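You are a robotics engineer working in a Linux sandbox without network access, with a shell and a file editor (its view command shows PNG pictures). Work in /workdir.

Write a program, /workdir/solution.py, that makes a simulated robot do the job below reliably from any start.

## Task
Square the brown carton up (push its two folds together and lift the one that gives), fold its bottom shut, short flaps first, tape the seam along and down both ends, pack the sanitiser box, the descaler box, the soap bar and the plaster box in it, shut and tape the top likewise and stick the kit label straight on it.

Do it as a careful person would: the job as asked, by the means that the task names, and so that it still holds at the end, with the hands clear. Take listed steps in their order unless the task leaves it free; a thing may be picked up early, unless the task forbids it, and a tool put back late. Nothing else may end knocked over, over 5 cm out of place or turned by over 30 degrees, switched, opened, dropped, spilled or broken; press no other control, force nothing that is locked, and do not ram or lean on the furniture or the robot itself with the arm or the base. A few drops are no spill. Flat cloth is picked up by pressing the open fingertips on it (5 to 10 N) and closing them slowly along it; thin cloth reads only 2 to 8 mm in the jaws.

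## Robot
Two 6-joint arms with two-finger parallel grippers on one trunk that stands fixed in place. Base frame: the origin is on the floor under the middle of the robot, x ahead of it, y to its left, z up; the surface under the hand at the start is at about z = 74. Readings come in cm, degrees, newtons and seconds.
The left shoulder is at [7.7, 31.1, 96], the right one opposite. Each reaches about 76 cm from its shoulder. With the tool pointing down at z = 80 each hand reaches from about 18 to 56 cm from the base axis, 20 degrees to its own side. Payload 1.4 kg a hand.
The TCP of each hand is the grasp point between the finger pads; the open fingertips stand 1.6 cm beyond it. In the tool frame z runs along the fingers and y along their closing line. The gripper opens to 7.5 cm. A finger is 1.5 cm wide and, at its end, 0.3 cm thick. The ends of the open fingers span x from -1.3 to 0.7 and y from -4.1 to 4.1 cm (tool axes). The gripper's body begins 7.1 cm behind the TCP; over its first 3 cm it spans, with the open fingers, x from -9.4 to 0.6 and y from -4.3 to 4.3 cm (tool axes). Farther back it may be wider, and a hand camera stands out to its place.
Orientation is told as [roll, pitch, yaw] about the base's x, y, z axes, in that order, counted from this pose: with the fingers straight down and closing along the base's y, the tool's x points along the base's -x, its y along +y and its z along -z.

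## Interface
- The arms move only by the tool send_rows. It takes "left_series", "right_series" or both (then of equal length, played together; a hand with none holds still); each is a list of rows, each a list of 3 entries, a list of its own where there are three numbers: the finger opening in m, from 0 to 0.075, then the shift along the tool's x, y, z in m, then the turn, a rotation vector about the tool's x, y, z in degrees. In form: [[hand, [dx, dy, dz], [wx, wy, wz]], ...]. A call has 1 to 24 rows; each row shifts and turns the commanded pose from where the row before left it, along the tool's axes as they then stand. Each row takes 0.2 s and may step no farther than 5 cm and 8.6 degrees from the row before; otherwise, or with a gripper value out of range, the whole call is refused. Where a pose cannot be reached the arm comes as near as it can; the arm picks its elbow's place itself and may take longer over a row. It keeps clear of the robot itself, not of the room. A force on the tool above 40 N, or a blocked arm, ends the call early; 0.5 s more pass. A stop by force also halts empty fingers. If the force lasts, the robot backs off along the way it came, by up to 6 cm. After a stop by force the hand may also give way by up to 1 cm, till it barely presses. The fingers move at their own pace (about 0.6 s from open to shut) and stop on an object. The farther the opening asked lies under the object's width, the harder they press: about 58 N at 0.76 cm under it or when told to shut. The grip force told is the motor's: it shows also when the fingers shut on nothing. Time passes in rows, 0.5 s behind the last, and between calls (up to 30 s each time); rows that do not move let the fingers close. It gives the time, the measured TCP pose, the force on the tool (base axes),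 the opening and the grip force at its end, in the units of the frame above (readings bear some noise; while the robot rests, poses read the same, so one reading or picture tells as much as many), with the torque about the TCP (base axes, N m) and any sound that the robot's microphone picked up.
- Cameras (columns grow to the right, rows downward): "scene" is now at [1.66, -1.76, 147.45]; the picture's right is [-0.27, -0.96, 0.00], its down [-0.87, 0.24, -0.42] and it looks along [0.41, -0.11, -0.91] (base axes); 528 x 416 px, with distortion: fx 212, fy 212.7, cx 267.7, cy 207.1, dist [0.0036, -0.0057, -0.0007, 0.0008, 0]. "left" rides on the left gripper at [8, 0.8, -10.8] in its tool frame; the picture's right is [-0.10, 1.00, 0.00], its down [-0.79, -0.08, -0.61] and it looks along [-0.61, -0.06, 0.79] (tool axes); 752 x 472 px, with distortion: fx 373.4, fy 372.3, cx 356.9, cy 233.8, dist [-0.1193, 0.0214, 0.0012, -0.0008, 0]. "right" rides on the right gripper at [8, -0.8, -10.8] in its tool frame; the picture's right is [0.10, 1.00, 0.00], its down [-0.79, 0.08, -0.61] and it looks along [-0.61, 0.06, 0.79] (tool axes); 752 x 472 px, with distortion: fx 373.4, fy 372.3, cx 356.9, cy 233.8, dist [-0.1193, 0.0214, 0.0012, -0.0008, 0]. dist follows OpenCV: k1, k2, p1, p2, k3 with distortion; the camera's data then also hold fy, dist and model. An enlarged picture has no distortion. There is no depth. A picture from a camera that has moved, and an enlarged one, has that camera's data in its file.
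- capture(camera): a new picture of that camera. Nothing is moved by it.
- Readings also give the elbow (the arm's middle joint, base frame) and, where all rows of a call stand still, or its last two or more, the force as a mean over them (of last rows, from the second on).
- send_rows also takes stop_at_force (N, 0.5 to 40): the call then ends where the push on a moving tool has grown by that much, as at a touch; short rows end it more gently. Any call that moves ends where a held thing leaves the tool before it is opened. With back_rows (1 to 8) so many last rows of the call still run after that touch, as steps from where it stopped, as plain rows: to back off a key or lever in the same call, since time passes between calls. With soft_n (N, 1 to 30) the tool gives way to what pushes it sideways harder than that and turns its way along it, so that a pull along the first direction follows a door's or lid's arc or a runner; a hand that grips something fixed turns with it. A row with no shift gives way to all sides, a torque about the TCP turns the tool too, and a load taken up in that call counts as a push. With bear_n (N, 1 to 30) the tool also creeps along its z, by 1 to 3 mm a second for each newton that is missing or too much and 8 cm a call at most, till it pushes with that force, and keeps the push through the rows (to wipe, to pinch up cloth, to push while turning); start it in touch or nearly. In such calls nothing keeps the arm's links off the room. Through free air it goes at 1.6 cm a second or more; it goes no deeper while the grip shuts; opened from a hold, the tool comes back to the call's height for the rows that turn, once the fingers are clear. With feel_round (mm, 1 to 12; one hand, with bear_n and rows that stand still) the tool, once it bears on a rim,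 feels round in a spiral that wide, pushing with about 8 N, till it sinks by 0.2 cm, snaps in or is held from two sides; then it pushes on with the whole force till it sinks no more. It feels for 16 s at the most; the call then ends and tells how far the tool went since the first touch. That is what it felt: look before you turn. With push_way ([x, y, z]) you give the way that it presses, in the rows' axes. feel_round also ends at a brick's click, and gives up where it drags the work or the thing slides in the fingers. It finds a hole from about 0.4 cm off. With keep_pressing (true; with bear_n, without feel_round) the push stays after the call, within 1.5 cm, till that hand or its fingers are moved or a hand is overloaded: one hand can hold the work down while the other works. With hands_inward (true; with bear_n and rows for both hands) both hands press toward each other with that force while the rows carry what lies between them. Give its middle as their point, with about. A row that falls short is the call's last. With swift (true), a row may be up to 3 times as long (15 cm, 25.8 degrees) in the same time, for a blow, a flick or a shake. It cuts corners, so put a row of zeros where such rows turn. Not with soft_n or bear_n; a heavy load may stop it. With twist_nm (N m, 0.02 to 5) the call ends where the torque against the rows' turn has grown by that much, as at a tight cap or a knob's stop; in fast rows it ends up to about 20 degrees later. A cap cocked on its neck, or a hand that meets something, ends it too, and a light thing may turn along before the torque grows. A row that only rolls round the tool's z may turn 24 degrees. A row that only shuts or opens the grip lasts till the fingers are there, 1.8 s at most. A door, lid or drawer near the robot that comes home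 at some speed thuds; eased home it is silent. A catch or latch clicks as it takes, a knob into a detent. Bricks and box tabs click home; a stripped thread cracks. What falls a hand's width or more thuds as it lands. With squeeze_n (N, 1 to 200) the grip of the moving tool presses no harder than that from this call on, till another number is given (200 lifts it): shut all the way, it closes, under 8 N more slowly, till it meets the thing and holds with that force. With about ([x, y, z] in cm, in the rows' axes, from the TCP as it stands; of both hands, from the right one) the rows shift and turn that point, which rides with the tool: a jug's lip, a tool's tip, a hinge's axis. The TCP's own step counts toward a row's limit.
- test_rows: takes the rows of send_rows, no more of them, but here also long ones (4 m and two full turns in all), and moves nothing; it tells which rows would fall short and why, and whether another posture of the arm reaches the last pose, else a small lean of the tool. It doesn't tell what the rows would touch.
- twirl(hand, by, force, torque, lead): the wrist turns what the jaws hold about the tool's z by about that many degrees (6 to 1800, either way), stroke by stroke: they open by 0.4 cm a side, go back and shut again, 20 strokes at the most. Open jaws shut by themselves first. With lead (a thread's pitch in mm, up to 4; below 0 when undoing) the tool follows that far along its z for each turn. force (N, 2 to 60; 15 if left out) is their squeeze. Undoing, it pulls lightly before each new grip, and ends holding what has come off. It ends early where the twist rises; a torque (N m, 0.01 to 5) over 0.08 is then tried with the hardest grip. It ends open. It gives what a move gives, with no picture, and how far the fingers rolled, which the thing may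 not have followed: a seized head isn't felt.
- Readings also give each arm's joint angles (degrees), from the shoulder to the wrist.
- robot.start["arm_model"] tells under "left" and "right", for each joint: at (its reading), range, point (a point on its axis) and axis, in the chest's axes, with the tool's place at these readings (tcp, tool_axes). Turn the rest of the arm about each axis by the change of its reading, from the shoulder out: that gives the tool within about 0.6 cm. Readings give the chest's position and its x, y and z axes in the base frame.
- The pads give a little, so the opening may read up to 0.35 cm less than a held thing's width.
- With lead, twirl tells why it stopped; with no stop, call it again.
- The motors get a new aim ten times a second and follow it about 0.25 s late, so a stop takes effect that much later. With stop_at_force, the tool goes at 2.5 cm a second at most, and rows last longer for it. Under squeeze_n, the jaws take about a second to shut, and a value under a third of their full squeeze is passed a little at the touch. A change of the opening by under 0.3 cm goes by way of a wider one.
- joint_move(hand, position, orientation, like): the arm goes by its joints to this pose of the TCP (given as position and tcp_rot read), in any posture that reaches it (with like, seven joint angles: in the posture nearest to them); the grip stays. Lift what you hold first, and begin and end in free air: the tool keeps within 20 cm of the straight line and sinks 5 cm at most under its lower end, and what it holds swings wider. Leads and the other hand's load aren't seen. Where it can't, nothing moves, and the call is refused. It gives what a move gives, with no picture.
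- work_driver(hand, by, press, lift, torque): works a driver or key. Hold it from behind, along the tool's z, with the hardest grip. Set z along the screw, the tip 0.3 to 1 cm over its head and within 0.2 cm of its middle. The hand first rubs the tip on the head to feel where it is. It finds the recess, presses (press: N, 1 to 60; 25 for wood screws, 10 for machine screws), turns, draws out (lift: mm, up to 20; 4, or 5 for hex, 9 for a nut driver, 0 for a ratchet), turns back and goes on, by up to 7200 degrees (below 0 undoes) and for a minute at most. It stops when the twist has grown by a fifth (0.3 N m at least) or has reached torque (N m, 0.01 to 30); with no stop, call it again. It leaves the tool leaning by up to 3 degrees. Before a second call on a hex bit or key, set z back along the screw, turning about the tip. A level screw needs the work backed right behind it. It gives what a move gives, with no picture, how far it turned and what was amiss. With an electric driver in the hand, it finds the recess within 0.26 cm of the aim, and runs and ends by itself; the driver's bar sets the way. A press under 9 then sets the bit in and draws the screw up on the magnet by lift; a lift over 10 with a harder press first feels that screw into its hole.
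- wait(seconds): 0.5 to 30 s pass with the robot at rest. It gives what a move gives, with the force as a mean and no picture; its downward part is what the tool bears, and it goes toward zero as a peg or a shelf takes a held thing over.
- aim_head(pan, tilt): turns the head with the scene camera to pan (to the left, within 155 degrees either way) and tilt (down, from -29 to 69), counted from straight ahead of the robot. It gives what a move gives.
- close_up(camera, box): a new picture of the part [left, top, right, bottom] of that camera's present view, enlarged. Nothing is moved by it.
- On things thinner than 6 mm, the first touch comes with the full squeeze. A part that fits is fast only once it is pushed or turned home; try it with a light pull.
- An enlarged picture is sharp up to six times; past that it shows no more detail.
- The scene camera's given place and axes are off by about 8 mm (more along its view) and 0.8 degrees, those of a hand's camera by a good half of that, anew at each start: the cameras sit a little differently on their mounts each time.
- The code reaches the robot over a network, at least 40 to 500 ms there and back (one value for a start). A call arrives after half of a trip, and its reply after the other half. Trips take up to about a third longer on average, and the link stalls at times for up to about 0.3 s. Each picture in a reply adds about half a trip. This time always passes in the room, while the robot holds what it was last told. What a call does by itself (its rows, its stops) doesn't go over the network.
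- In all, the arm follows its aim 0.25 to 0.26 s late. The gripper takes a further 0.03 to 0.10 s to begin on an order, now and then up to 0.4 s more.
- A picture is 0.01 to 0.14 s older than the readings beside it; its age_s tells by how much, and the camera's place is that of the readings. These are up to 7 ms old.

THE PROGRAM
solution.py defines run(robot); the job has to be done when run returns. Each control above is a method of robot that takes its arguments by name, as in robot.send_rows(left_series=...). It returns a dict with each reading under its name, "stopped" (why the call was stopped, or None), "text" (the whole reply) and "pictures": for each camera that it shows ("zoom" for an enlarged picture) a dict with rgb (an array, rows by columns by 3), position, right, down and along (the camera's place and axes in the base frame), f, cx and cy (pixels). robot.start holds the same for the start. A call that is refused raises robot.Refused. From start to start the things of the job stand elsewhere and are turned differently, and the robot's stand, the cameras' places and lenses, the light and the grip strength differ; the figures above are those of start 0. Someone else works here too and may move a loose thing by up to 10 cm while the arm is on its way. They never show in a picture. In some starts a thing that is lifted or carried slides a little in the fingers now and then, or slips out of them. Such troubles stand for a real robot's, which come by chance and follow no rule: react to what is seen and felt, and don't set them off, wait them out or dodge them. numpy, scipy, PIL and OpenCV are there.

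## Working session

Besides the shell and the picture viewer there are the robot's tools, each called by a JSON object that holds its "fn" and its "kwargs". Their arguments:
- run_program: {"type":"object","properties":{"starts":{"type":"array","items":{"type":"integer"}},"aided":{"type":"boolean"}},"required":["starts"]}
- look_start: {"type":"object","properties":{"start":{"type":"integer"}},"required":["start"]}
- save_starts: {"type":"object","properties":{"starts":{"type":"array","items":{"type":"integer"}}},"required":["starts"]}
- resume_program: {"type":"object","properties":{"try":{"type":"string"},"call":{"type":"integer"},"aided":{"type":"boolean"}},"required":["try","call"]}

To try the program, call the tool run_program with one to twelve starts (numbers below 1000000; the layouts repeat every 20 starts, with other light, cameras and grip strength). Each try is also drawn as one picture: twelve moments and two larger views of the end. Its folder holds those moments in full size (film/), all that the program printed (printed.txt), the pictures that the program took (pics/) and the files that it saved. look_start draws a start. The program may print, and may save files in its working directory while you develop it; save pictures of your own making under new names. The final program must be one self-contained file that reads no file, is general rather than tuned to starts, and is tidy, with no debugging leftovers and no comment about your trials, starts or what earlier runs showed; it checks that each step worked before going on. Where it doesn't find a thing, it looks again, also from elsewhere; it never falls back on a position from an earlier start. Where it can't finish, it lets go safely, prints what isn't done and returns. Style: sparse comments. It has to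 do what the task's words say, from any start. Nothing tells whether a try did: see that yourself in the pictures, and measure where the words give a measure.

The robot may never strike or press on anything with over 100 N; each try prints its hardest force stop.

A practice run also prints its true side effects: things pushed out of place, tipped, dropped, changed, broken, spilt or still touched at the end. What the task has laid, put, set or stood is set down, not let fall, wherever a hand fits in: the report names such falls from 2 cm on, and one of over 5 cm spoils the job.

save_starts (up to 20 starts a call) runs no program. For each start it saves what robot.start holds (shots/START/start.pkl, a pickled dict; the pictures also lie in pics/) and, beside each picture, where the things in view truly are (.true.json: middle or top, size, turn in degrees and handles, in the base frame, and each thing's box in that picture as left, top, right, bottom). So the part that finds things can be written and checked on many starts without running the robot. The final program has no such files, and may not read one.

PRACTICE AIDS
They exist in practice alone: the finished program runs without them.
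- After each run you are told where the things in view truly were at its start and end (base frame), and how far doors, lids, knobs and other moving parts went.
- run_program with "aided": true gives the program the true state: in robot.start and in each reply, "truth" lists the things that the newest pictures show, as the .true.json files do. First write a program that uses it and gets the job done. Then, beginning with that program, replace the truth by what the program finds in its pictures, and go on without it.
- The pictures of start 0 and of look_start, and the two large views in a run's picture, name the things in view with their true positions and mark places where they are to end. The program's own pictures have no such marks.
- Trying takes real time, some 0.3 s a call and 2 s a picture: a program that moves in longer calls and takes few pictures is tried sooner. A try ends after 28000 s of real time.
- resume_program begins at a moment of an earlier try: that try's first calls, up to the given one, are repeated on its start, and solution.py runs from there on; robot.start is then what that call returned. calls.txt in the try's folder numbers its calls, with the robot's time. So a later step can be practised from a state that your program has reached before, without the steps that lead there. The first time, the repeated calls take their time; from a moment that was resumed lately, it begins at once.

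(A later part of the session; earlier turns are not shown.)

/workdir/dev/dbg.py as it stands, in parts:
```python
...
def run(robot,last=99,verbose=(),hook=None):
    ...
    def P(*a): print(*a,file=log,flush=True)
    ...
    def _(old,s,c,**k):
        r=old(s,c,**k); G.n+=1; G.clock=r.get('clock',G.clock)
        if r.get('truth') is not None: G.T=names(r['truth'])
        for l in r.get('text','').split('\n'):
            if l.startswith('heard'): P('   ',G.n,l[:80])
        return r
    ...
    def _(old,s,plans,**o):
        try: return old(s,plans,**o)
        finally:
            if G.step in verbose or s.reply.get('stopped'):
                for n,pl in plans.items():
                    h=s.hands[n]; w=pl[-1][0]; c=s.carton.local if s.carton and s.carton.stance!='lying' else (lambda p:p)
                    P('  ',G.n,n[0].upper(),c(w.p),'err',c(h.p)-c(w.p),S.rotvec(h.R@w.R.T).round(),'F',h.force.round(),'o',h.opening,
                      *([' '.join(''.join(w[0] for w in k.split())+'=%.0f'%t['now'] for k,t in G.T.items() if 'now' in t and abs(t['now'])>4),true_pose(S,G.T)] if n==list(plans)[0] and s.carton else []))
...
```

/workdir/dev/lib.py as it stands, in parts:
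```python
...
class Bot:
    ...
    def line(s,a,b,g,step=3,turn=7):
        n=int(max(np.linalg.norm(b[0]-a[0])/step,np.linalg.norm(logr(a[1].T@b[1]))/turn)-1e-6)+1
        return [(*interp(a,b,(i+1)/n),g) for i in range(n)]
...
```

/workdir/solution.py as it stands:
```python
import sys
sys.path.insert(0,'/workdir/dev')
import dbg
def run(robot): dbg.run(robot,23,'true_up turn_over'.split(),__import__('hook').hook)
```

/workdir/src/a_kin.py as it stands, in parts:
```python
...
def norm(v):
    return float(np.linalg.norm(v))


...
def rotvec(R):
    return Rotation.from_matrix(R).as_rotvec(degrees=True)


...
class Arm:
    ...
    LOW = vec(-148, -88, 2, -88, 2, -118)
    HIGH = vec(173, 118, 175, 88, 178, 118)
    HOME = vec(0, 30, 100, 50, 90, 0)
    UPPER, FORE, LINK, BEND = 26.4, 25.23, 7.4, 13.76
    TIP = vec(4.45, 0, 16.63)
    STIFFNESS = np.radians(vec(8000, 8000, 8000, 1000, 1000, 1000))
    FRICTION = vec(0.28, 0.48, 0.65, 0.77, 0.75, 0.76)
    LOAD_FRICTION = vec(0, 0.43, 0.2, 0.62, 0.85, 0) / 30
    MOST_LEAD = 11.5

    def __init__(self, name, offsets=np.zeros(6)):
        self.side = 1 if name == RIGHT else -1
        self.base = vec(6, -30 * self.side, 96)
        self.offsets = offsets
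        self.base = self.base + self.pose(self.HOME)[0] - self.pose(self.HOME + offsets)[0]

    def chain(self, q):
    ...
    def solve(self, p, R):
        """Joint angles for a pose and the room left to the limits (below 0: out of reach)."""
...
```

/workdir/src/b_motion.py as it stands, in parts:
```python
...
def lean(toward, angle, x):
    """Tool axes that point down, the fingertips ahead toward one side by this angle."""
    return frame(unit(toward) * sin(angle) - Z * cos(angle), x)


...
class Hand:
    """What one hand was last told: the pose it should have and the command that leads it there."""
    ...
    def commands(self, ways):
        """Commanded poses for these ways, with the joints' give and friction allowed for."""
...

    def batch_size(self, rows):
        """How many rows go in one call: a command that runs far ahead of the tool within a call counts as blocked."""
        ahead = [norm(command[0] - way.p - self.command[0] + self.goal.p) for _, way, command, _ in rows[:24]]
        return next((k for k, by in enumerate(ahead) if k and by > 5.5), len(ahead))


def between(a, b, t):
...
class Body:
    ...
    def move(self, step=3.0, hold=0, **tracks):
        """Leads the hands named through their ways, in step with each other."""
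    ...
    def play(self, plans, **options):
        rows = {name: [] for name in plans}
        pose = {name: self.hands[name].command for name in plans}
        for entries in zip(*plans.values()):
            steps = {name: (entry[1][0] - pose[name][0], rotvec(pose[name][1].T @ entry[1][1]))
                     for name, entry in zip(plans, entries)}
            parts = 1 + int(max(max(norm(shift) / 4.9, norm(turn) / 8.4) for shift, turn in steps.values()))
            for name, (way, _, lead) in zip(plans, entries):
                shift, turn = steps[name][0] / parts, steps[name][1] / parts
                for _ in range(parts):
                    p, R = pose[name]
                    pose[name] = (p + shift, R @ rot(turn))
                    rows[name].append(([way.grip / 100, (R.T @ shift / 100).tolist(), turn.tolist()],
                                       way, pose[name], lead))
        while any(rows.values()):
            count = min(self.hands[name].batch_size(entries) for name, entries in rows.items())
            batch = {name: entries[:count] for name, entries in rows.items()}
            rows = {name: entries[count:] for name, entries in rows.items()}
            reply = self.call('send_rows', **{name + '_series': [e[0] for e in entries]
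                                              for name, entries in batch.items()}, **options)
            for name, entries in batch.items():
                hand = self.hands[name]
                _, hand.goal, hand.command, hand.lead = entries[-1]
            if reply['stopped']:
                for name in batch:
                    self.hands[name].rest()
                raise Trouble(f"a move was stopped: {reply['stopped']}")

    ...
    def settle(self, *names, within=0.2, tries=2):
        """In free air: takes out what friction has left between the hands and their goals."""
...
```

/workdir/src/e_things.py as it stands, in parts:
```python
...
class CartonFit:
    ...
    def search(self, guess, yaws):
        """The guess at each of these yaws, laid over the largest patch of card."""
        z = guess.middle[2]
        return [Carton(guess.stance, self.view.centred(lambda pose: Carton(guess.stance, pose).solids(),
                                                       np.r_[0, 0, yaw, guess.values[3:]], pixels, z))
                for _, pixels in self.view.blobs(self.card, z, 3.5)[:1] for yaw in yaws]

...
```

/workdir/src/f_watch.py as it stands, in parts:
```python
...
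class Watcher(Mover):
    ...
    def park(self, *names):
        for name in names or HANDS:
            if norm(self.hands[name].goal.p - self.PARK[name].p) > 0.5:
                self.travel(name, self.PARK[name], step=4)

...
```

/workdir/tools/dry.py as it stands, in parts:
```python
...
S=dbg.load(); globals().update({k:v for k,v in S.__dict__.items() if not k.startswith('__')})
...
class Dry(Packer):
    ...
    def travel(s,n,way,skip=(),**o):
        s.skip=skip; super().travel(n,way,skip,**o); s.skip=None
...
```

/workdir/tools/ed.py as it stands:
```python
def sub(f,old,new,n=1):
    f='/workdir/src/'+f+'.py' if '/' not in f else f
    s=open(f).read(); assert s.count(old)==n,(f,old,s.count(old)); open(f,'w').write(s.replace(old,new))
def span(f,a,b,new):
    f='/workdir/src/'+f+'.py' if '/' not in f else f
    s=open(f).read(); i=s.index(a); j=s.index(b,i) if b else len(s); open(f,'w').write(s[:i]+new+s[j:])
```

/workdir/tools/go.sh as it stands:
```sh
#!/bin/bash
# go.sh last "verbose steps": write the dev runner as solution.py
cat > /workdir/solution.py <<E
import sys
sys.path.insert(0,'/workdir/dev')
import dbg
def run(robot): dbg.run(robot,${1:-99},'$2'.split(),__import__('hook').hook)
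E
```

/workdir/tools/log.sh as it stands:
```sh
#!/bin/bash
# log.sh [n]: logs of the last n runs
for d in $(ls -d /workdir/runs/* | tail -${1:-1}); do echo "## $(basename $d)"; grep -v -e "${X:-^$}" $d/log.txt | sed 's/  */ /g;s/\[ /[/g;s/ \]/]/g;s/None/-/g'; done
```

```bash
cd /workdir; cat > dev/probe.py <<'E'
import numpy as np, pickle, re
def hook(S,G,P,wrap):
    globals().update({k:v for k,v in S.__dict__.items() if not k.startswith('__')})
    def after(s):
        Arm.MOST_LEAD=30; c=s.carton
        for name,p,ang in (LEFT,vec(46,-19,74.9),40),(LEFT,vec(46,-19,74.9),30),(RIGHT,vec(44,-19,74.9),10):
            h=s.hands[name]; out=(p-h.arm.base)*vec(1,1,0); R=lean(out,ang,-out)
            if h.arm.solve(*tip(p,R)[:2])[1]<1: P('unreachable',name,ang); continue
            s.travel(name,tip(p+3*Z,R,grip=0),('carton',))
            for rows,df in (24,1),(1,1),(4,1.4),(2,2),(8,.5):
                s.move(**{name:tip(p+2*Z,R)},step=1); s.move(**{name:tip(p-.3*Z,R)},step=1,hold=2); s.settle(name,tries=1)
                fs=np.arange(df,24.1,df); line=[]
                for k in range(0,len(fs),rows):
                    plan=h.commands([tip(p-.3*Z,R,-f*Z,0) for f in fs[k:k+rows]]); before=h.told; old=Hand.batch_size; Hand.batch_size=lambda h,r:min(24,len(r))
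                    try: s.play({name:plan}); line.append('%.1f/%.0f'%(norm(h.command[0]-h.told[0]),h.force[2]))
                    except Trouble as t:
                        m=int(re.search(r'row (\d+)',str(t))[1]); cmd=plan[min(m,len(plan))-1][1]; qc=h.motors.solve(*cmd)[0]
                        P(name,ang,rows,df,' '.join(line[-4:]),'STOP row',m,'of',len(plan),'f',fs[k+min(m,len(plan))-1],'lead',round(norm(cmd[0]-before[0]),1),'deg',round(norm(rotvec(cmd[1]@before[1].T))),qc-h.motors.solve(*before)[0],str(t)[45:80]); break
                    finally: Hand.batch_size=old
                else: P(name,ang,rows,df,' '.join(line[-4:]),'passed')
                s.move(**{name:Way(h.p)},step=1.5)
            s.move(**{name:Way(h.p+5*Z)}); s.park(name)
    G.after=after
E
tools/go.sh 1 ""; sed -i "s/'hook'/'probe'/" solution.py; cat solution.py
```

```text
import sys
sys.path.insert(0,'/workdir/dev')
import dbg
def run(robot): dbg.run(robot,1,''.split(),__import__('probe').hook)
```

{"fn": "run_program", "kwargs": {"starts": [6], "aided": true}}

```text
start 6: the program ran to its end; ended at 259 s after 165 calls; force stops 0; side effects: none; picture: runs/105_start6/film.png
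truly, at the start (base frame, cm): brown carton middle [40.2, -8.7, 74.2], turned -70.0 degrees; sanitiser box middle [37.6, 23.8, 76.6], turned -93.0 degrees; brown carton inside top [36.0, -10.3, 81.3], turned -70.0 degrees; descaler box middle [37.5, 11.8, 76.3], turned -88.0 degrees; soap bar middle [29.2, 23.8, 76.1], turned -93.0 degrees; plaster box middle [29.1, 11.8, 76.2], turned -88.0 degrees; kit label middle [54.9, 15.2, 81.5], turned -120.0 degrees; brown carton left bottom flap middle [31.4, -8.7, 74.8], turned to 0.0 degrees (shut 90.0, open 0.0); brown carton front bottom flap middle [32.1, -11.7, 74.2], turned to 0.0 degrees (shut 90.0, open 0.0); stores board middle [33.3, 17.8, 74.4], turned -91.0 degrees; brown carton left wall middle [39.2, -5.9, 74.8], turned to 2.0 degrees (shut 90.0, open 0.0); brown carton back bottom flap middle [36.9, -24.8, 75.1], turned to 0.0 degrees (shut 90.0, open 0.0); brown carton back wall middle [45.0, -21.9, 75.1], turned to 178.0 degrees (shut 90.0, open 0.0); brown carton left top flap middle [46.9, -3.1, 74.8], turned to 0.0 degrees (shut 90.0, open 0.0); brown carton front top flap middle [48.3, -5.8, 74.2], turned to 0.0 degrees (shut 90.0, open 0.0); label feeder middle [58.2, 13.3, 77.7], turned -120.0 degrees
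truly, at the end (base frame, cm): brown carton middle [43.4, -11.7, 74.2], turned -73.0 degrees; sanitiser box middle [37.6, 23.8, 76.6], turned -93.0 degrees; brown carton inside top [39.1, -13.0, 81.3], turned -73.0 degrees; descaler box middle [37.5, 11.8, 76.3], turned -88.0 degrees; soap bar middle [29.2, 23.8, 76.1], turned -93.0 degrees; plaster box middle [29.1, 11.8, 76.2], turned -88.0 degrees; kit label middle [54.9, 15.2, 81.5], turned -120.0 degrees; red tape gun middle [46.9, -51.7, 76.9], turned -4.0 degrees; brown carton right bottom flap middle [40.5, -30.4, 74.4], turned to 0.0 degrees (shut 90.0, open 0.0); brown carton back bottom flap middle [39.2, -27.6, 75.1], turned to 0.0 degrees (shut 90.0, open 0.0); brown carton back wall middle [47.5, -25.1, 75.1], turned to 178.0 degrees (shut 90.0, open 0.0); stores board middle [33.3, 17.8, 74.4], turned -91.0 degrees; brown carton front bottom flap middle [35.1, -14.2, 74.2], turned to 0.1 degrees (shut 90.0, open 0.0)
truly, parts that move: brown carton left bottom flap turns from 90 (shut) to 0 (open) degrees: 0 at the start, 0 to 0 on the way, 0 at the end; brown carton front bottom flap turns from 90 (shut) to 0 (open) degrees: 0 at the start, 0 to 0.1 on the way, 0.1 at the end; brown carton left wall turns from 90 (shut) to 0 (open) degrees: 2 at the start, 2 to 2 on the way, 2 at the end; brown carton back bottom flap turns from 90 (shut) to 0 (open) degrees: 0 at the start, 0 to 0 on the way, 0 at the end; brown carton back wall turns from 90 (shut) to 0 (open) degrees: 178 at the start, 178 to 178 on the way, 178 at the end; brown carton left top flap turns from 90 (shut) to 0 (open) degrees: 0 at the start, 0 to 0 on the way, 0 at the end; brown carton front top flap turns from 90 (shut) to 0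 (open) degrees: 0 at the start, 0 to 0.1 on the way, 0.1 at the end; brown carton back top flap turns from 90 (shut) to 0 (open) degrees: 0 at the start, -0.5 to 0 on the way, -0.5 at the end
```

```bash
cd /workdir; X="box#\|bar#\|label#\|gun#\|^ *[0-9]* [LR] " tools/log.sh | cut -c1-220
```

```text
## 105_start6
== 0 survey call 0 t 0
 cal [-0.1 -0.5 -0.1 0. 0.3 -0.4] [-0.2 -0. 0.1 2.6 -2.9 -0.] [0.5 0. -0.1 2.6 0.8 -0.3]
 flat#22 lyi [43 -15 -70 4 0 0 0 0] m=0.95 err [-0.1 -0.2 -0.1] 0.2 2.0 [-, 0, -, 0]
== 1 choose_spot call 52 t 102
== end call 53 t 103
left 40 24 1 STOP row 19 of 24 f 19.0 lead 22.0 deg 32 [-0.3 12. 5.5 14.6 0. 0.] and): the arm was blocked (hand on 
left 40 1 1 8.8/13 9.7/14 10.6/16 11.5/17 STOP row 1 of 1 f 8.0 lead 12.4 deg 17 [-0.6 6.5 3.2 7.5 1.3 -0.5] nd): the arm was blocked (hand on s
left 40 4 1.4 10.1/14 STOP row 4 of 4 f 11.2 lead 15.2 deg 21 [-0.4 8.2 4.4 8. 0.9 0.5] nd): the arm was blocked (hand on s
left 40 2 2 8.5/14 12.0/17 STOP row 2 of 2 f 12.0 lead 15.6 deg 21 [-0.5 8.3 4.8 8.3 0.4 -0.1] nd): the arm was blocked (hand on s
left 40 8 0.5 8.5/13 12.1/18 STOP row 8 of 8 f 12.0 lead 15.7 deg 22 [-0.5 8.5 4.2 8.9 0.7 -0.3] nd): the arm was blocked (hand on s
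unreachable left 30
right 10 24 1 7.9/30 passed
right 10 1 1 7.6/28 7.7/29 7.9/29 8.1/31 passed
right 10 4 1.4 5.1/22 6.5/27 7.5/30 7.8/31 passed
right 10 2 2 5.1/21 6.1/25 7.0/30 7.5/31 passed
right 10 8 0.5 5.3/21 6.3/26 7.1/29 7.8/30 passed
```

```bash
cd /workdir; cat > /tmp/e1.py <<'E'
from ed import *
sub('a_kin',"MOST_LEAD = 11.5","MOST_LEAD = 10.3")
sub('b_motion',"""
    def batch_size(self, rows):
        \"\"\"How many rows go in one call: a command that runs far ahead of the tool within a call counts as blocked.\"\"\"
        ahead = [norm(command[0] - way.p - self.command[0] + self.goal.p) for _, way, command, _ in rows[:24]]
        return next((k for k, by in enumerate(ahead) if k and by > 5.5), len(ahead))
""","")
sub('b_motion',"""            count = min(self.hands[name].batch_size(entries) for name, entries in rows.items())
            batch = {name: entries[:count] for name, entries in rows.items()}
            rows = {name: entries[count:] for name, entries in rows.items()}
""","""            batch = {name: entries[:24] for name, entries in rows.items()}
            rows = {name: entries[24:] for name, entries in rows.items()}
""")
sub('/workdir/dev/dbg.py',"'F',h.force.round(),'o',h.opening,","'F',h.force.round(),'o',h.opening,'ld',round(S.norm(h.command[0]-h.told[0]),1),")
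sub('/workdir/dev/dbg.py',"            if l.startswith('heard'): P('   ',G.n,l[:80])","            if l.startswith('heard') or 'short' in l: P('   ',G.n,l[:150])")
E
PYTHONPATH=tools python /tmp/e1.py; tools/go.sh 23 "crack true_up"; cat tools/dry.py; cat tools/dryall.sh
```

```text
# dry.py starts... : runs the whole plan with ideal arms and true places; prints tight spots
import sys,pickle,os,json,glob,time,traceback,numpy as np
sys.path.insert(0,'/workdir/dev'); import dbg
S=dbg.load(); globals().update({k:v for k,v in S.__dict__.items() if not k.startswith('__')})
LAY=pickle.load(open('/workdir/dev/layouts.pkl','rb')); LAST=int(os.environ.get('LAST',99)); FIRST=int(os.environ.get('FIRST',0))
class Robot:
    Refused=RuntimeError
    def __init__(s,st): s.start=st
    def send_rows(s,left_series=None,right_series=None,**k):
        for g,d,w in (left_series or [])+(right_series or []): assert norm(d)<=.05 and norm(w)<=8.6 and 0<=g<=.075,(g,d,w)
        return dict(text='',stopped=None)
    def __getattr__(s,n): return lambda **k:dict(text='')
points=Grasp.points
class Dry(Packer):
    def survey(s):
        T=s.T; s.move(**{n:h.swing(s.PARK[n]) for n,h in s.hands.items()})
        y=T['C']['yaw']; s.keep(Carton(LYING,(*(vec(*T['C']['centre'])+7.17*Rz(y)@X)[:2],y,3.5,0,0,0,0)))
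        g=T['red tape gun']; s.keep_gun(Place(g['handles'][0],g['yaw'])); l=T['kit label']; s.label=Place(l['centre'],l['yaw']+90); s.see_label()
        s.board=[s.keep_good(Good(n,T[n]['centre'],T[n]['yaw'],BOARD)) for n in GOODS]
        L=LAY[s.k]; s.edge=Place(*L['edge']); s.things['wall']=[Place((60,s.gun.o[1]-27),-90).block((0,30),(-80,80),(0,120))]
        lf=Place(*L['leaflet']); ax=lf.R@Ry(22); s.things['leaflet']=[Block(lf.o+ax@vec(5,0,15),ax,vec(5,22.5,16))]
    def seek(s,what,find,half,last=None,views=()): return last
    def see_carton(s,*guesses,flaps=(),corners=(),by_tape=0):
        c=s.carton
        if s.stepname=='crack': c=c.changed(flaps={PORT:-25})
        return s.keep(c)
    def refit(s,c,flaps=()): return s.keep(c)
    def confirm(s,*a): pass
    def grip_card(s,*n): s.move(hold=3,**{k:s.hands[k].goal._replace(grip=0) for k in n})
    def touch(s,n,way,force=6): s.move(**{n:raised(way,1.2)}); return True
    def confirm_carton(s): pass
    def sight_gun(s,grasp,*a): return grasp
    def packed(s,n): return n not in s.things
    def take_good(s,n,good,*g): s.width=good.size[1]; super().take_good(n,good,*g)
    def take_gun(s,*a): s.width=2.17; super().take_gun(*a)
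    def travel(s,n,way,skip=(),**o):
        s.skip=skip; super().travel(n,way,skip,**o); s.skip=None
    def play(s,plans,**o):
        super().play(plans,**o); s.rows+=len(next(iter(plans.values())))
        for n,pl in plans.items():
            h=s.hands[n]; w=pl[-1][0]; h.p,h.R=w.p,w.R; h.q=h.arm.solve(w.p,w.R)[0]; h.opening=max(w.grip,s.width if w.grip==0 and (len(s.loads[n]) or sys._getframe(3).f_code.co_name.startswith('take') or h.opening>1 and sys._getframe(2).f_code.co_name.startswith(('take','go'))) else 0)
            if sys._getframe(2).f_code.co_name=='roll' and s.carton.local(points(TAPING,h,GUN_ROLLER))[0]<-11.5: h.p=h.p-Z
            qs,rooms=zip(*[h.arm.solve(e[0].p,e[0].R) for e in pl]); by=[f.name for f in traceback.extract_stack() if '/src/' in f.filename and f.name not in('move','go','play','insist','set_grip','both','roll')][-2:]
            def note(what,v): key=(s.stepname,'/'.join(b for b in by if b!=s.stepname),n[0],what); s.notes[key]=min(v,s.notes.get(key,99))
            if min(rooms)<1: note('room',min(rooms))
            keys=[k for k,b in s.things.items() for _ in b]+['arm']; g=s.clearance(n,qs,max(w.grip,h.opening))
            for k,v in zip(keys,g):
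                trav=s.skip is not None and k not in s.skip
                if k=='stand' and v<0 or k=='arm' and v<-2.5 and len(plans)==1 or k not in('stand','arm') and v<((1.5 if k=='carton' else .5) if trav else -9 if k in('carton','table') or by[-1].startswith(('take','put','stick')) and k not in('wall','leaflet') else .3): note(k,v)
def make(k):
    s=Dry(Robot(pickle.load(open(f'/workdir/shots/{k}/start.pkl','rb')))); s.T,s.k,s.notes,s.skip,s.width,s.rows,s.stepname=LAY[k]['T'],k,{},None,0,0,''; return s
def one(k):
    s=make(k); t0=time.time(); slides=[]; miss=0
    rel=[]; pg=s.put_good; s.put_good=lambda n,g,*a:(rel.append(f'{n[0]}{a[1]}:{g.o[0]:.0f},{g.o[1]:.0f}'),pg(n,g,*a))
    sl=s.slide; s.slide=lambda g:(slides.append((g.o[:2].round().tolist(),g.yaw)),sl(g))
    for i,step in enumerate([x for _,p in plan(s) for x in p][:LAST+1]):
        s.stepname=step[0].__name__
        if i==FIRST: s.notes={}
        try: step[0](*step[1:])
        except Trouble as t: print(k,'TROUBLE',i,s.stepname,t,[f.name for f in traceback.extract_tb(t.__traceback__)][1:-2]); break
    print(k,'spot',s.spot.o[:2],round(s.spot.yaw),'slides',len(slides),slides[:1],*rel,f'{time.time()-t0:.0f}s',*(['guessed',miss] if miss else []))
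    if s.notes: print('    ','; '.join(f"{' '.join(filter(None,key))} {v:.1f}" for key,v in s.notes.items()))
if __name__=='__main__':
    for k in sys.argv[1:]: one(int(k))
#!/bin/bash
cd /workdir; python tools/dry.py 0 1 2 3 4 5 6 7 8 9 > /tmp/o1 2>&1 & python tools/dry.py 10 11 12 13 14 15 16 17 18 19 > /tmp/o2 2>&1; wait; cat /tmp/o1 /tmp/o2
```

{"fn": "run_program", "kwargs": {"starts": [0,6,8,10,15], "aided": true}}

```text
start 0: the program ran to its end; ended at 277 s after 117 calls; force stops 0; side effects: none; picture: runs/106_start0/film.png
truly, at the start (base frame, cm): brown carton middle [42.5, -13.9, 74.2], turned -89.0 degrees; sanitiser box middle [44.4, 17.3, 76.6], turned -95.0 degrees; brown carton inside top [38.1, -14.0, 81.3], turned -89.0 degrees; descaler box middle [43.9, 5.3, 76.3], turned -90.0 degrees; soap bar middle [36.0, 17.7, 76.1], turned -95.0 degrees; plaster box middle [35.5, 5.7, 76.2], turned -90.0 degrees; kit label middle [56.8, 11.8, 81.5], turned -113.0 degrees; brown carton left bottom flap middle [34.2, -11.1, 74.8], turned to 0.0 degrees (shut 90.0, open 0.0); brown carton front bottom flap middle [33.9, -14.1, 74.2], turned to 0.0 degrees (shut 90.0, open 0.0); brown carton left wall middle [42.5, -10.9, 74.8], turned to 2.0 degrees (shut 90.0, open 0.0); brown carton back bottom flap middle [34.2, -28.1, 75.1], turned to 0.0 degrees (shut 90.0, open 0.0); brown carton back wall middle [42.8, -27.9, 75.1], turned to 178.0 degrees (shut 90.0, open 0.0); brown carton left top flap middle [50.7, -10.8, 74.8], turned to 0.0 degrees (shut 90.0, open 0.0); brown carton front top flap middle [51.2, -13.8, 74.2], turned to 0.0 degrees (shut 90.0, open 0.0); brown carton back top flap middle [51.4, -27.8, 75.1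], turned to 0.0 degrees (shut 90.0, open 0.0); stores board middle [40.0, 11.5, 74.4], turned -93.0 degrees
truly, at the end (base frame, cm): brown carton middle [45.3, -13.3, 74.2], turned -90.0 degrees; sanitiser box middle [44.4, 17.3, 76.6], turned -95.0 degrees; brown carton inside top [40.8, -13.3, 81.3], turned -90.0 degrees; descaler box middle [43.9, 5.3, 76.3], turned -90.0 degrees; soap bar middle [36.0, 17.7, 76.1], turned -95.0 degrees; plaster box middle [35.5, 5.7, 76.2], turned -90.0 degrees; kit label middle [56.8, 11.8, 81.5], turned -113.0 degrees; brown carton right bottom flap middle [37.1, -30.3, 74.4], turned to 0.0 degrees (shut 90.0, open 0.0); brown carton back bottom flap middle [36.7, -27.3, 75.1], turned to 0.0 degrees (shut 90.0, open 0.0); red tape gun middle [46.8, -57.0, 76.9], turned -20.0 degrees; brown carton back wall middle [45.3, -27.3, 75.1], turned to 178.0 degrees (shut 90.0, open 0.0); brown carton back top flap middle [54.0, -27.2, 75.1], turned to 0.0 degrees (shut 90.0, open 0.0)
truly, parts that move: brown carton left bottom flap turns from 90 (shut) to 0 (open) degrees: 0 at the start, 0 to 0 on the way, 0 at the end; brown carton front bottom flap turns from 90 (shut) to 0 (open) degrees: 0 at the start, 0 to 0.1 on the way, 0.1 at the end; brown carton left wall turns from 90 (shut) to 0 (open) degrees: 2 at the start, 2 to 2 on the way, 2 at the end; brown carton back bottom flap turns from 90 (shut) to 0 (open) degrees: 0 at the start, 0 to 0 on the way, 0 at the end; brown carton back wall turns from 90 (shut) to 0 (open) degrees: 178 at the start, 178 to 178 on the way, 178 at the end; brown carton left top flap turns from 90 (shut) to 0 (open) degrees: 0 at the start, 0 to 0 on the way, 0 at the end; brown carton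 front top flap turns from 90 (shut) to 0 (open) degrees: 0 at the start, 0 to 0.1 on the way, 0.1 at the end; brown carton back top flap turns from 90 (shut) to 0 (open) degrees: 0 at the start, 0 to 0 on the way, 0 at the end
crack, try 1: a move was stopped: stopped in row 11 (left hand): the arm was blocked (hand on something outside); the commanded pose is now the measured one
crack, try 2: a move was stopped: stopped in row 11 (left hand): the arm was blocked (hand on something outside); the commanded pose is now the measured one
crack, try 3: a move was stopped: stopped in row 11 (left hand): the arm was blocked (hand on something outside); the commanded pose is now the measured one

start 6: the program ran to its end; ended at 254 s after 117 calls; force stops 0; side effects: none; picture: runs/106_start6/film.png
truly, at the start (base frame, cm): brown carton middle [40.2, -8.7, 74.2], turned -70.0 degrees; sanitiser box middle [37.6, 23.8, 76.6], turned -93.0 degrees; brown carton inside top [36.0, -10.3, 81.3], turned -70.0 degrees; descaler box middle [37.5, 11.8, 76.3], turned -88.0 degrees; soap bar middle [29.2, 23.8, 76.1], turned -93.0 degrees; plaster box middle [29.1, 11.8, 76.2], turned -88.0 degrees; kit label middle [54.9, 15.2, 81.5], turned -120.0 degrees; brown carton left bottom flap middle [31.4, -8.7, 74.8], turned to 0.0 degrees (shut 90.0, open 0.0); brown carton front bottom flap middle [32.1, -11.7, 74.2], turned to 0.0 degrees (shut 90.0, open 0.0); stores board middle [33.3, 17.8, 74.4], turned -91.0 degrees; brown carton left wall middle [39.2, -5.9, 74.8], turned to 2.0 degrees (shut 90.0, open 0.0); brown carton back bottom flap middle [36.9, -24.8, 75.1], turned to 0.0 degrees (shut 90.0, open 0.0); brown carton back wall middle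 [45.0, -21.9, 75.1], turned to 178.0 degrees (shut 90.0, open 0.0); brown carton left top flap middle [46.9, -3.1, 74.8], turned to 0.0 degrees (shut 90.0, open 0.0); brown carton front top flap middle [48.3, -5.8, 74.2], turned to 0.0 degrees (shut 90.0, open 0.0); label feeder middle [58.2, 13.3, 77.7], turned -120.0 degrees
truly, at the end (base frame, cm): brown carton middle [51.3, -12.2, 74.2], turned -89.0 degrees; sanitiser box middle [37.6, 23.8, 76.6], turned -93.0 degrees; brown carton inside top [46.8, -12.3, 81.3], turned -89.0 degrees; descaler box middle [37.5, 11.8, 76.3], turned -88.0 degrees; soap bar middle [29.2, 23.8, 76.1], turned -93.0 degrees; plaster box middle [29.1, 11.8, 76.2], turned -88.0 degrees; kit label middle [54.9, 15.2, 81.5], turned -120.0 degrees; red tape gun middle [46.9, -51.7, 76.9], turned -4.0 degrees; stores board middle [33.3, 17.8, 74.4], turned -91.0 degrees; brown carton right bottom flap middle [43.2, -29.3, 74.4], turned to 0.1 degrees (shut 90.0, open 0.0); brown carton back bottom flap middle [42.8, -26.3, 75.0], turned to 0.4 degrees (shut 90.0, open 0.0); brown carton right wall middle [51.4, -29.2, 74.4], turned to 2.0 degrees (shut 90.0, open 0.0); brown carton back wall middle [51.4, -26.2, 75.1], turned to 178.0 degrees (shut 90.0, open 0.0); folded teal t-shirt middle [58.4, 72.8, 76.9], turned -89.0 degrees
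truly, parts that move: brown carton left bottom flap turns from 90 (shut) to 0 (open) degrees: 0 at the start, 0 to 0 on the way, 0 at the end; brown carton front bottom flap turns from 90 (shut) to 0 (open) degrees: 0 at the start, 0 to 0.1 on the way, 0.1 at the end; brown carton left wall turns from 90 (shut) to 0 (open) degrees: 2 at the start, 2 to 2 on the way, 2 at the end; brown carton back bottom flap turns from 90 (shut) to 0 (open) degrees: 0 at the start, 0 to 0.4 on the way, 0.4 at the end; brown carton back wall turns from 90 (shut) to 0 (open) degrees: 178 at the start, 178 to 178 on the way, 178 at the end; brown carton left top flap turns from 90 (shut) to 0 (open) degrees: 0 at the start, -0.7 to 0 on the way, -0.7 at the end; brown carton front top flap turns from 90 (shut) to 0 (open) degrees: 0 at the start, 0 to 1.1 on the way, 1.1 at the end; brown carton back top flap turns from 90 (shut) to 0 (open) degrees: 0 at the start, -1.4 to 0 on the way, -1.3 at the end
crack, try 1: a move was stopped: stopped in row 11 (left hand): the arm was blocked (hand on something outside); the commanded pose is now the measured one
crack, try 2: the fingertip has not found the flap's edge
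crack, try 3: the left hand cannot reach [ 52. -14.  83.]

start 8: the program ran to its end; ended at 298 s after 131 calls; force stops 0; side effects: none; picture: runs/106_start8/film.png
truly, at the start (base frame, cm): brown carton middle [42.1, -5.4, 74.2], turned -86.0 degrees; sanitiser box middle [29.5, 15.9, 76.6], turned 74.0 degrees; brown carton inside top [37.6, -5.7, 81.3], turned -86.0 degrees; descaler box middle [32.4, 27.5, 76.3], turned 78.0 degrees; soap bar middle [37.7, 13.9, 76.1], turned 74.0 degrees; plaster box middle [40.6, 25.5, 76.2], turned 78.0 degrees; kit label middle [51.8, 15.1, 81.5], turned -97.0 degrees; stores board middle [35.0, 20.7, 74.4], turned 76.0 degrees; brown carton front bottom flap middle [33.4, -5.9, 74.2], turned to 0.0 degrees (shut 90.0, open 0.0); brown carton left bottom flap middle [33.6, -2.9, 74.8], turned to 0.0 degrees (shut 90.0, open 0.0); brown carton back bottom flap middle [34.3, -19.9, 75.1], turned to 0.0 degrees (shut 90.0, open 0.0); brown carton left wall middle [41.9, -2.4, 74.8], turned to 2.0 degrees (shut 90.0, open 0.0); brown carton back wall middle [42.9, -19.3, 75.1], turned to 178.0 degrees (shut 90.0, open 0.0); brown carton left top flap middle [50.1, -1.9, 74.8], turned to 0.0 degrees (shut 90.0, open 0.0); brown carton front top flap middle [50.7, -4.8, 74.2], turned to 0.0 degrees (shut 90.0, open 0.0); brown carton back top flap middle [51.6, -18.8, 75.1], turned to 0.0 degrees (shut 90.0, open 0.0)
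truly, at the end (base frame, cm): brown carton middle [50.3, -9.8, 74.2], turned -91.0 degrees; sanitiser box middle [29.5, 15.9, 76.6], turned 74.0 degrees; brown carton inside top [45.9, -9.7, 81.3], turned -91.0 degrees; descaler box middle [32.4, 27.5, 76.3], turned 78.0 degrees; soap bar middle [37.7, 13.9, 76.1], turned 74.0 degrees; plaster box middle [40.6, 25.5, 76.2], turned 78.0 degrees; kit label middle [51.8, 15.1, 81.5], turned -97.0 degrees; stores board middle [35.0, 20.7, 74.4], turned 76.0 degrees; red tape gun middle [44.0, -49.5, 76.9], turned -17.0 degrees; brown carton right bottom flap middle [41.8, -26.7, 74.4], turned to -0.0 degrees (shut 90.0, open 0.0); brown carton back bottom flap middle [41.5, -23.7, 75.0], turned to 0.5 degrees (shut 90.0, open 0.0); brown carton right wall middle [50.0, -26.8, 74.4], turned to 2.0 degrees (shut 90.0, open 0.0); brown carton back wall middle [50.1, -23.8, 75.1], turned to 178.0 degrees (shut 90.0, open 0.0); label feeder middle [55.6, 14.7, 77.7], turned -97.0 degrees
truly, parts that move: brown carton front bottom flap turns from 90 (shut) to 0 (open) degrees: 0 at the start, 0 to 0.1 on the way, 0.1 at the end; brown carton left bottom flap turns from 90 (shut) to 0 (open) degrees: 0 at the start, 0 to 0 on the way, 0 at the end; brown carton back bottom flap turns from 90 (shut) to 0 (open) degrees: 0 at the start, 0 to 0.5 on the way, 0.5 at the end; brown carton left wall turns from 90 (shut) to 0 (open) degrees: 2 at the start, 2 to 2 on the way, 2 at the end; brown carton back wall turns from 90 (shut) to 0 (open) degrees: 178 at the start, 178 to 178 on the way, 178 at the end; brown carton left top flap turns from 90 (shut) to 0 (open) degrees: 0 at the start, 0 to 0 on the way, 0 at the end;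 brown carton front top flap turns from 90 (shut) to 0 (open) degrees: 0 at the start, 0 to 0.1 on the way, 0.1 at the end; brown carton back top flap turns from 90 (shut) to 0 (open) degrees: 0 at the start, -2.1 to 0 on the way, -0.9 at the end
crack, try 1: the fingertip has not found the flap's edge
crack, try 2: the fingertip has not found the flap's edge
crack, try 3: the fingertip has not found the flap's edge

start 10: the program ran to its end; ended at 304 s after 129 calls; force stops 0; side effects: none; picture: runs/106_start10/film.png
truly, at the start (base frame, cm): brown carton middle [40.0, -10.5, 74.2], turned -67.0 degrees; sanitiser box middle [41.8, 32.2, 76.6], turned -92.0 degrees; brown carton inside top [35.9, -12.2, 81.3], turned -67.0 degrees; descaler box middle [41.9, 20.2, 76.3], turned -87.0 degrees; soap bar middle [33.4, 32.2, 76.1], turned -92.0 degrees; plaster box middle [33.5, 20.2, 76.2], turned -87.0 degrees; kit label middle [53.1, 12.1, 81.5], turned -69.0 degrees; stores board middle [37.7, 26.2, 74.4], turned -89.0 degrees; brown carton left bottom flap middle [31.3, -10.9, 74.8], turned to 0.0 degrees (shut 90.0, open 0.0); label feeder middle [56.6, 13.4, 77.7], turned -69.0 degrees; brown carton front bottom flap middle [32.1, -13.9, 74.2], turned to 0.0 degrees (shut 90.0, open 0.0); brown carton left wall middle [38.8, -7.7, 74.8], turned to 2.0 degrees (shut 90.0, open 0.0); brown carton left top flap middle [46.4, -4.5, 74.8], turned to 0.0 degrees (shut 90.0, open 0.0); brown carton front top flap middle [48.0, -7.1, 74.2], turned to 0.0 degrees (shut 90.0, open 0.0); brown carton back bottom flap middle [37.6, -26.7, 75.1], turned to 0.0 degrees (shut 90.0, open 0.0); brown carton back wall middle [45.5, -23.3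, 75.1], turned to 178.0 degrees (shut 90.0, open 0.0)
truly, at the end (base frame, cm): brown carton middle [47.2, -7.9, 74.2], turned -75.0 degrees; sanitiser box middle [41.8, 32.2, 76.6], turned -92.0 degrees; brown carton inside top [42.9, -9.1, 81.4], turned -75.0 degrees; descaler box middle [41.9, 20.2, 76.3], turned -87.0 degrees; soap bar middle [33.4, 32.2, 76.1], turned -92.0 degrees; plaster box middle [33.5, 20.2, 76.2], turned -87.0 degrees; kit label middle [53.1, 12.1, 81.5], turned -69.0 degrees; stores board middle [37.7, 26.2, 74.4], turned -89.0 degrees; red tape gun middle [46.0, -46.3, 76.9], turned 1.0 degrees; brown carton right bottom flap middle [43.7, -26.5, 74.4], turned to -0.1 degrees (shut 90.0, open 0.0); brown carton back bottom flap middle [42.5, -23.7, 75.0], turned to 0.6 degrees (shut 90.0, open 0.0); brown carton back wall middle [50.9, -21.4, 75.1], turned to 178.0 degrees (shut 90.0, open 0.0)
truly, parts that move: brown carton left bottom flap turns from 90 (shut) to 0 (open) degrees: 0 at the start, 0 to 0 on the way, 0 at the end; brown carton front bottom flap turns from 90 (shut) to 0 (open) degrees: 0 at the start, 0 to 0.1 on the way, 0.1 at the end; brown carton left wall turns from 90 (shut) to 0 (open) degrees: 2 at the start, 2 to 2 on the way, 2 at the end; brown carton left top flap turns from 90 (shut) to 0 (open) degrees: 0 at the start, 0 to 0 on the way, 0 at the end; brown carton front top flap turns from 90 (shut) to 0 (open) degrees: 0 at the start, 0 to 0.1 on the way, 0.1 at the end; brown carton back bottom flap turns from 90 (shut) to 0 (open) degrees: 0 at the start, 0 to 0.6 on the way, 0.6 at the end; brown carton back wall turns from 90 (shut) to 0 (open) degrees: 178 at the start, 178 to 178 on the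 way, 178 at the end; brown carton back top flap turns from 90 (shut) to 0 (open) degrees: 0 at the start, -3 to 0 on the way, -1 at the end
crack, try 1: the fingertip has not found the flap's edge
crack, try 2: the fingertip has not found the flap's edge
crack, try 3: the fingertip has not found the flap's edge

start 15: the program ran to its end; ended at 330 s after 143 calls; force stops 0; side effects: none; picture: runs/106_start15/film.png
truly, at the start (base frame, cm): brown carton middle [36.4, -11.2, 74.2], turned 14.0 degrees; sanitiser box middle [38.1, 30.1, 76.6], turned -95.0 degrees; brown carton inside top [37.5, -15.5, 81.3], turned 14.0 degrees; descaler box middle [37.6, 18.1, 76.3], turned -90.0 degrees; soap bar middle [29.7, 30.4, 76.1], turned -95.0 degrees; plaster box middle [29.2, 18.5, 76.2], turned -90.0 degrees; kit label middle [56.6, 21.0, 81.5], turned -119.0 degrees; stores board middle [33.6, 24.3, 74.4], turned -92.0 degrees; brown carton left top flap middle [31.5, -4.0, 74.8], turned to 0.0 degrees (shut 90.0, open 0.0); brown carton left wall middle [33.5, -11.9, 74.8], turned to 2.0 degrees (shut 90.0, open 0.0); brown carton front top flap middle [34.3, -2.8, 74.2], turned to 0.0 degrees (shut 90.0, open 0.0); brown carton left bottom flap middle [35.5, -19.9, 74.8], turned to 0.0 degrees (shut 90.0, open 0.0); brown carton front bottom flap middle [38.5, -19.6, 74.2], turned to 0.0 degrees (shut 90.0, open 0.0); brown carton back top flap middle [47.8, 0.6, 75.1], turned to 0.0 degrees (shut 90.0, open 0.0); label feeder middle [59.9, 19.1, 77.7], turned -119.0 degrees; brown carton right top flap middle [50.9, 1.0, 74.4], turned to -0.0 degrees (shut 90.0, open 0.0)
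truly, at the end (base frame, cm): brown carton middle [49.2, -6.1, 74.2], turned -87.0 degrees; sanitiser box middle [38.1, 30.1, 76.6], turned -95.0 degrees; brown carton inside top [44.7, -6.4, 81.3], turned -87.0 degrees; descaler box middle [37.6, 18.1, 76.3], turned -90.0 degrees; soap bar middle [29.7, 30.4, 76.1], turned -95.0 degrees; plaster box middle [29.2, 18.5, 76.2], turned -90.0 degrees; kit label middle [56.6, 21.0, 81.5], turned -119.0 degrees; stores board middle [33.6, 24.3, 74.4], turned -92.0 degrees; red tape gun middle [46.0, -45.9, 76.9], turned 5.0 degrees; brown carton right bottom flap middle [41.9, -23.6, 74.4], turned to 0.0 degrees (shut 90.0, open 0.0); brown carton back bottom flap middle [41.4, -20.6, 75.0], turned to 0.2 degrees (shut 90.0, open 0.0); brown carton right wall middle [50.2, -23.1, 74.4], turned to 2.0 degrees (shut 90.0, open 0.0); label feeder middle [59.9, 19.1, 77.7], turned -119.0 degrees; brown carton back wall middle [50.0, -20.1, 75.1], turned to 178.0 degrees (shut 90.0, open 0.0)
truly, parts that move: brown carton left top flap turns from 90 (shut) to 0 (open) degrees: 0 at the start, 0 to 0 on the way, 0 at the end; brown carton left wall turns from 90 (shut) to 0 (open) degrees: 2 at the start, 2 to 2 on the way, 2 at the end; brown carton front top flap turns from 90 (shut) to 0 (open) degrees: 0 at the start, 0 to 0.1 on the way, 0 at the end; brown carton left bottom flap turns from 90 (shut) to 0 (open) degrees: 0 at the start, 0 to 0.3 on the way, 0.3 at the end; brown carton front bottom flap turns from 90 (shut) to 0 (open) degrees: 0 at the start, 0 to 0.2 on the way, 0.1 at the end; brown carton back top flap turns from 90 (shut) to 0 (open) degrees: 0 at the start, -0.5 to 0.6 on the way, -0.5 at the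 end; brown carton right top flap turns from 90 (shut) to 0 (open) degrees: -0 at the start, -0.1 to -0 on the way, 0 at the end; brown carton back wall turns from 90 (shut) to 0 (open) degrees: 178 at the start, 178 to 178 on the way, 178 at the end
crack, try 1: the fingertip has not found the flap's edge
crack, try 2: the fingertip has not found the flap's edge
crack, try 3: the fingertip has not found the flap's edge
```

```bash
cd /workdir; X="box#\|bar#\|label#\|gun#\|^ *[0-9]* [LR] " tools/log.sh 5 | cut -c1-200
```

```text
## 106_start0
== 0 survey call 0 t 0
 cal [-0.5 -0.2 1.1 -0.3 0.1 0.7] [0.5 0.3 -0.2 -3.2 0.9 -0.9] [-0.3 0.4 0. 1.3 -3.2 -0.6]
 flat#22 lyi [43 -21 -89 4 0 0 0 0] m=0.95 err [-0.1 -0.2 -0.1] 0.2 2.0 [-, 0, -, 0]
== 1 choose_spot call 52 t 115
== 2 crack call 53 t 116
 flat#29 lyi [43 -21 -89 4 0 0 0 0] m=0.95 err [-0.2 -0.2 -0.1] 0.2 2.0 [-, 0, -, 0]
 flat#31 lyi [46 -21 -90 4 0 0 0 0] m=0.95 err [-0. -0.2 -0.1] 0.1 2.0 [-, 0, -, 0]
!! crack, try 1: a move was stopped: stopped in row 11 (left hand): the arm was blocked (hand on something outside); the commanded pose is now the measured one
 flat#33 lyi [46 -21 -90 4 0 0 0 0] m=0.95 err [-0.1 -0.2 -0.1] -0.0 2.0 [-, 0, -, 0]
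!! crack, try 2: a move was stopped: stopped in row 11 (left hand): the arm was blocked (hand on something outside); the commanded pose is now the measured one
 flat#35 lyi [46 -21 -90 4 0 0 0 0] m=0.95 err [-0.3 -0.1 -0.1] -0.0 2.0 [-, 0, -, -]
!! crack, try 3: a move was stopped: stopped in row 11 (left hand): the arm was blocked (hand on something outside); the commanded pose is now the measured one
GAVE UP 'crack' failed 3 times
== end call 117 t 276
## 106_start10
== 0 survey call 0 t 0
 cal [-0.1 -0.7 0.7 1.5 -0.1 -0.5] [0.3 0.1 0.1 2.6 0.3 -3.2] [-0. 0. -0.2 -0.3 -0.3 -0.5]
 flat#22 lyi [43 -17 -67 4 0 0 0 0] m=0.95 err [-0.2 -0.2 -0.1] 0.2 2.0 [-, 0, -, 0]
== 1 choose_spot call 52 t 106
== 2 crack call 53 t 107
 flat#29 lyi [43 -17 -67 4 0 0 0 0] m=0.95 err [-0.2 -0.2 -0.1] 0.3 2.0 [-, 0, -, 0]
 flat#31 lyi [46 -17 -81 4 0 0 0 0] m=0.95 err [-0.3 -0.2 -0.1] -0.0 2.0 [-, 0, -, -]
!! crack, try 1: the fingertip has not found the flap's edge
 flat#35 lyi [49 -16 -77 4 0 0 0 0] m=0.95 err [-0.3 -0.2 -0.1] 0.2 2.0 [-, 0, -, -]
!! crack, try 2: the fingertip has not found the flap's edge
 flat#37 lyi [51 -15 -78 4 0 0 0 0] m=0.95 err [-0.2 -0.2 -0.1] 0.4 - [-, 0, -, -]
 flat#39 lyi [46 -16 -79 4 0 0 0 0] m=0.95 err [-0.2 -0.2 -0.1] 0.3 2.0 [-, 0, -, -]
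!! crack, try 3: the fingertip has not found the flap's edge
GAVE UP 'crack' failed 3 times
== end call 129 t 304
## 106_start15
== 0 survey call 0 t 0
 cal [-0.2 -0.4 1. 0.2 0.7 -0.1] [-0. 0.1 -0.1 -0.1 -1.1 -2.] [0.1 0.1 0.1 1.4 -1.5 0.4]
 flat#22 lyi [43 -9 14 4 0 0 0 0] m=0.95 err [-0.1 0.1 -0.] 0.1 2.0 [0, -, -, 0]
== 1 choose_spot call 52 t 105
== 2 crack call 53 t 106
 flat#29 lyi [43 -9 14 4 0 0 0 0] m=0.95 err [-0.1 0. -0.] 0.3 2.0 [0, -, -, 0]
 flat#31 lyi [39 -12 -36 4 0 0 0 0] m=0.95 err [-0.3 -0.1 -0.] 0.4 - [0, 0, -, 0]
 flat#33 lyi [46 -14 -87 4 0 0 0 0] m=0.95 err [-0.2 -0.2 -0.1] 0.3 2.0 [-, 0, -, -]
!! crack, try 1: the fingertip has not found the flap's edge
 flat#37 lyi [49 -13 -83 4 0 0 0 0] m=0.95 err [-0.2 -0.2 -0.1] 0.4 2.0 [-, 0, -, -]
!! crack, try 2: the fingertip has not found the flap's edge
 103 left hand out of reach, approached as far as the arm can: row 2 (row 2: the arm would meet the other arm; short by 3.7 cm and 5.0 degrees)
 flat#41 lyi [52 -12 -85 4 0 0 0 0] m=0.95 err [-0.2 -0.2 -0.1] 0.1 - [-, 0, -, -]
 flat#43 lyi [47 -14 -90 4 0 0 0 0] m=0.95 err [-0.2 -0.3 -0.1] 0.4 2.0 [-, 0, -, -]
!! crack, try 3: the fingertip has not found the flap's edge
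 136 left hand out of reach, approached as far as the arm can: row 3 (row 3: the arm would meet the other arm; short by 2.9 cm and 4.0 degrees)
 137 left hand out of reach, approached as far as the arm can: row 1 (row 1: the arm would meet the other arm; short by 1.3 cm and 2.0 degrees)
 139 left hand out of reach, approached as far as the arm can: row 1 (row 1: the arm would meet the other arm; short by 1.2 cm and 0.0 degrees)
 141 right hand out of reach, approached as far as the arm can: row 6 (row 6: the arm would meet the other arm; short by 1.3 cm and 0.0 degrees)
GAVE UP 'crack' failed 3 times
== end call 143 t 330
## 106_start6
== 0 survey call 0 t 0
 cal [-0.1 -0.5 -0.1 0. 0.3 -0.4] [-0.2 -0. 0.1 2.6 -2.8 0.1] [0.5 -0. -0.1 2.6 0.9 -0.4]
 flat#22 lyi [43 -15 -70 4 0 0 0 0] m=0.95 err [-0.1 -0.3 -0.1] 0.3 2.0 [-, 0, -, 0]
== 1 choose_spot call 52 t 104
== 2 crack call 53 t 105
 flat#29 lyi [43 -15 -70 4 0 0 0 0] m=0.95 err [-0. -0.2 -0.1] 0.3 2.0 [-, 0, -, 0]
 flat#31 lyi [47 -20 -91 4 0 0 0 0] m=0.95 err [-0.2 -0.3 -0.1] 0.3 2.0 [-, 0, -, -]
!! crack, try 1: a move was stopped: stopped in row 11 (left hand): the arm was blocked (hand on something outside); the commanded pose is now the measured one
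 flat#33 lyi [46 -20 -91 4 0 0 0 0] m=0.95 err [-0.1 -0.3 -0.1] 0.1 2.0 [-, 0, -, -]
!! crack, try 2: the fingertip has not found the flap's edge
 93 left hand out of reach, approached as far as the arm can: row 2 (row 2: the arm would meet the other arm; short by 0.3 cm and 0.0 degrees)
 94 left hand out of reach, approached as far as the arm can: row 1 (row 1: the arm would meet the other arm; short by 0.8 cm and 2.0 degrees)
 96 left hand out of reach, approached as far as the arm can: row 1 (row 1: the arm would meet the other arm; short by 1.7 cm and 0.0 degrees)
 98 right hand out of reach, approached as far as the arm can: row 5 (row 5: the arm would meet the other arm; short by 1.1 cm and 0.0 degrees)
 flat#37 lyi [50 -20 -90 4 0 0 0 0] m=0.95 err [-0.2 -0.3 -0.1] 0.3 2.0 [-, 0, -, -]
 106 left hand out of reach, approached as far as the arm can: row 8 (row 8: the arm is stretched; short by 1.4 cm and 1.0 degrees)
 109 left hand out of reach, approached as far as the arm can: row 6 (row 6: the arm is stretched; short by 0.6 cm and 1.0 degrees)
!! crack, try 3: the left hand cannot reach [52. -14. 83.]
 112 left hand out of reach, approached as far as the arm can: row 5 (row 5: the arm is stretched; short by 0.8 cm and 1.0 degrees)
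GAVE UP 'crack' failed 3 times
== end call 117 t 254
## 106_start8
== 0 survey call 0 t 0
 cal [0.7 -0.4 -1.4 -0.2 0.7 0.4] [-0.6 0.3 -0.2 -3.9 -2.1 -0.6] [-0.1 0.3 -0.2 -0.7 -2.4 -1.8]
 flat#22 lyi [43 -12 -86 4 0 0 0 0] m=0.95 err [-0.1 -0.1 -0.1] -0.1 2.0 [-, 0, -, -]
== 1 choose_spot call 52 t 106
== 2 crack call 53 t 107
 flat#29 lyi [43 -12 -87 4 0 0 0 0] m=0.95 err [-0.1 -0.1 -0.1] 0.0 2.0 [-, 0, -, -]
 flat#31 lyi [47 -18 -88 4 0 0 0 0] m=0.95 err [-0.1 -0.1 -0.1] 0.4 2.0 [-, 0, -, -]
!! crack, try 1: the fingertip has not found the flap's edge
 flat#35 lyi [50 -17 -84 4 0 0 0 0] m=0.95 err [-0.2 -0.1 -0.1] 0.4 2.0 [-, 0, -, -]
!! crack, try 2: the fingertip has not found the flap's edge
 flat#37 lyi [52 -16 -87 4 0 0 0 0] m=0.95 err [-0.1 -0.1 -0.1] 0.2 2.0 [-, 0, -, -]
 flat#39 lyi [47 -17 -96 4 0 0 0 0] m=0.95 err [-0. -0.1 -0.1] 0.2 2.0 [-, 0, -, -]
!! crack, try 3: the fingertip has not found the flap's edge
 124 left hand out of reach, approached as far as the arm can: row 2 (row 2: the arm would meet the other arm; short by 3.0 cm and 4.0 degrees)
 125 left hand out of reach, approached as far as the arm can: row 1 (row 1: the arm would meet the other arm; short by 0.5 cm and 1.0 degrees)
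 127 left hand out of reach, approached as far as the arm can: row 1 (row 1: the arm would meet the other arm; short by 0.5 cm and 0.0 degrees)
GAVE UP 'crack' failed 3 times
== end call 131 t 298
```

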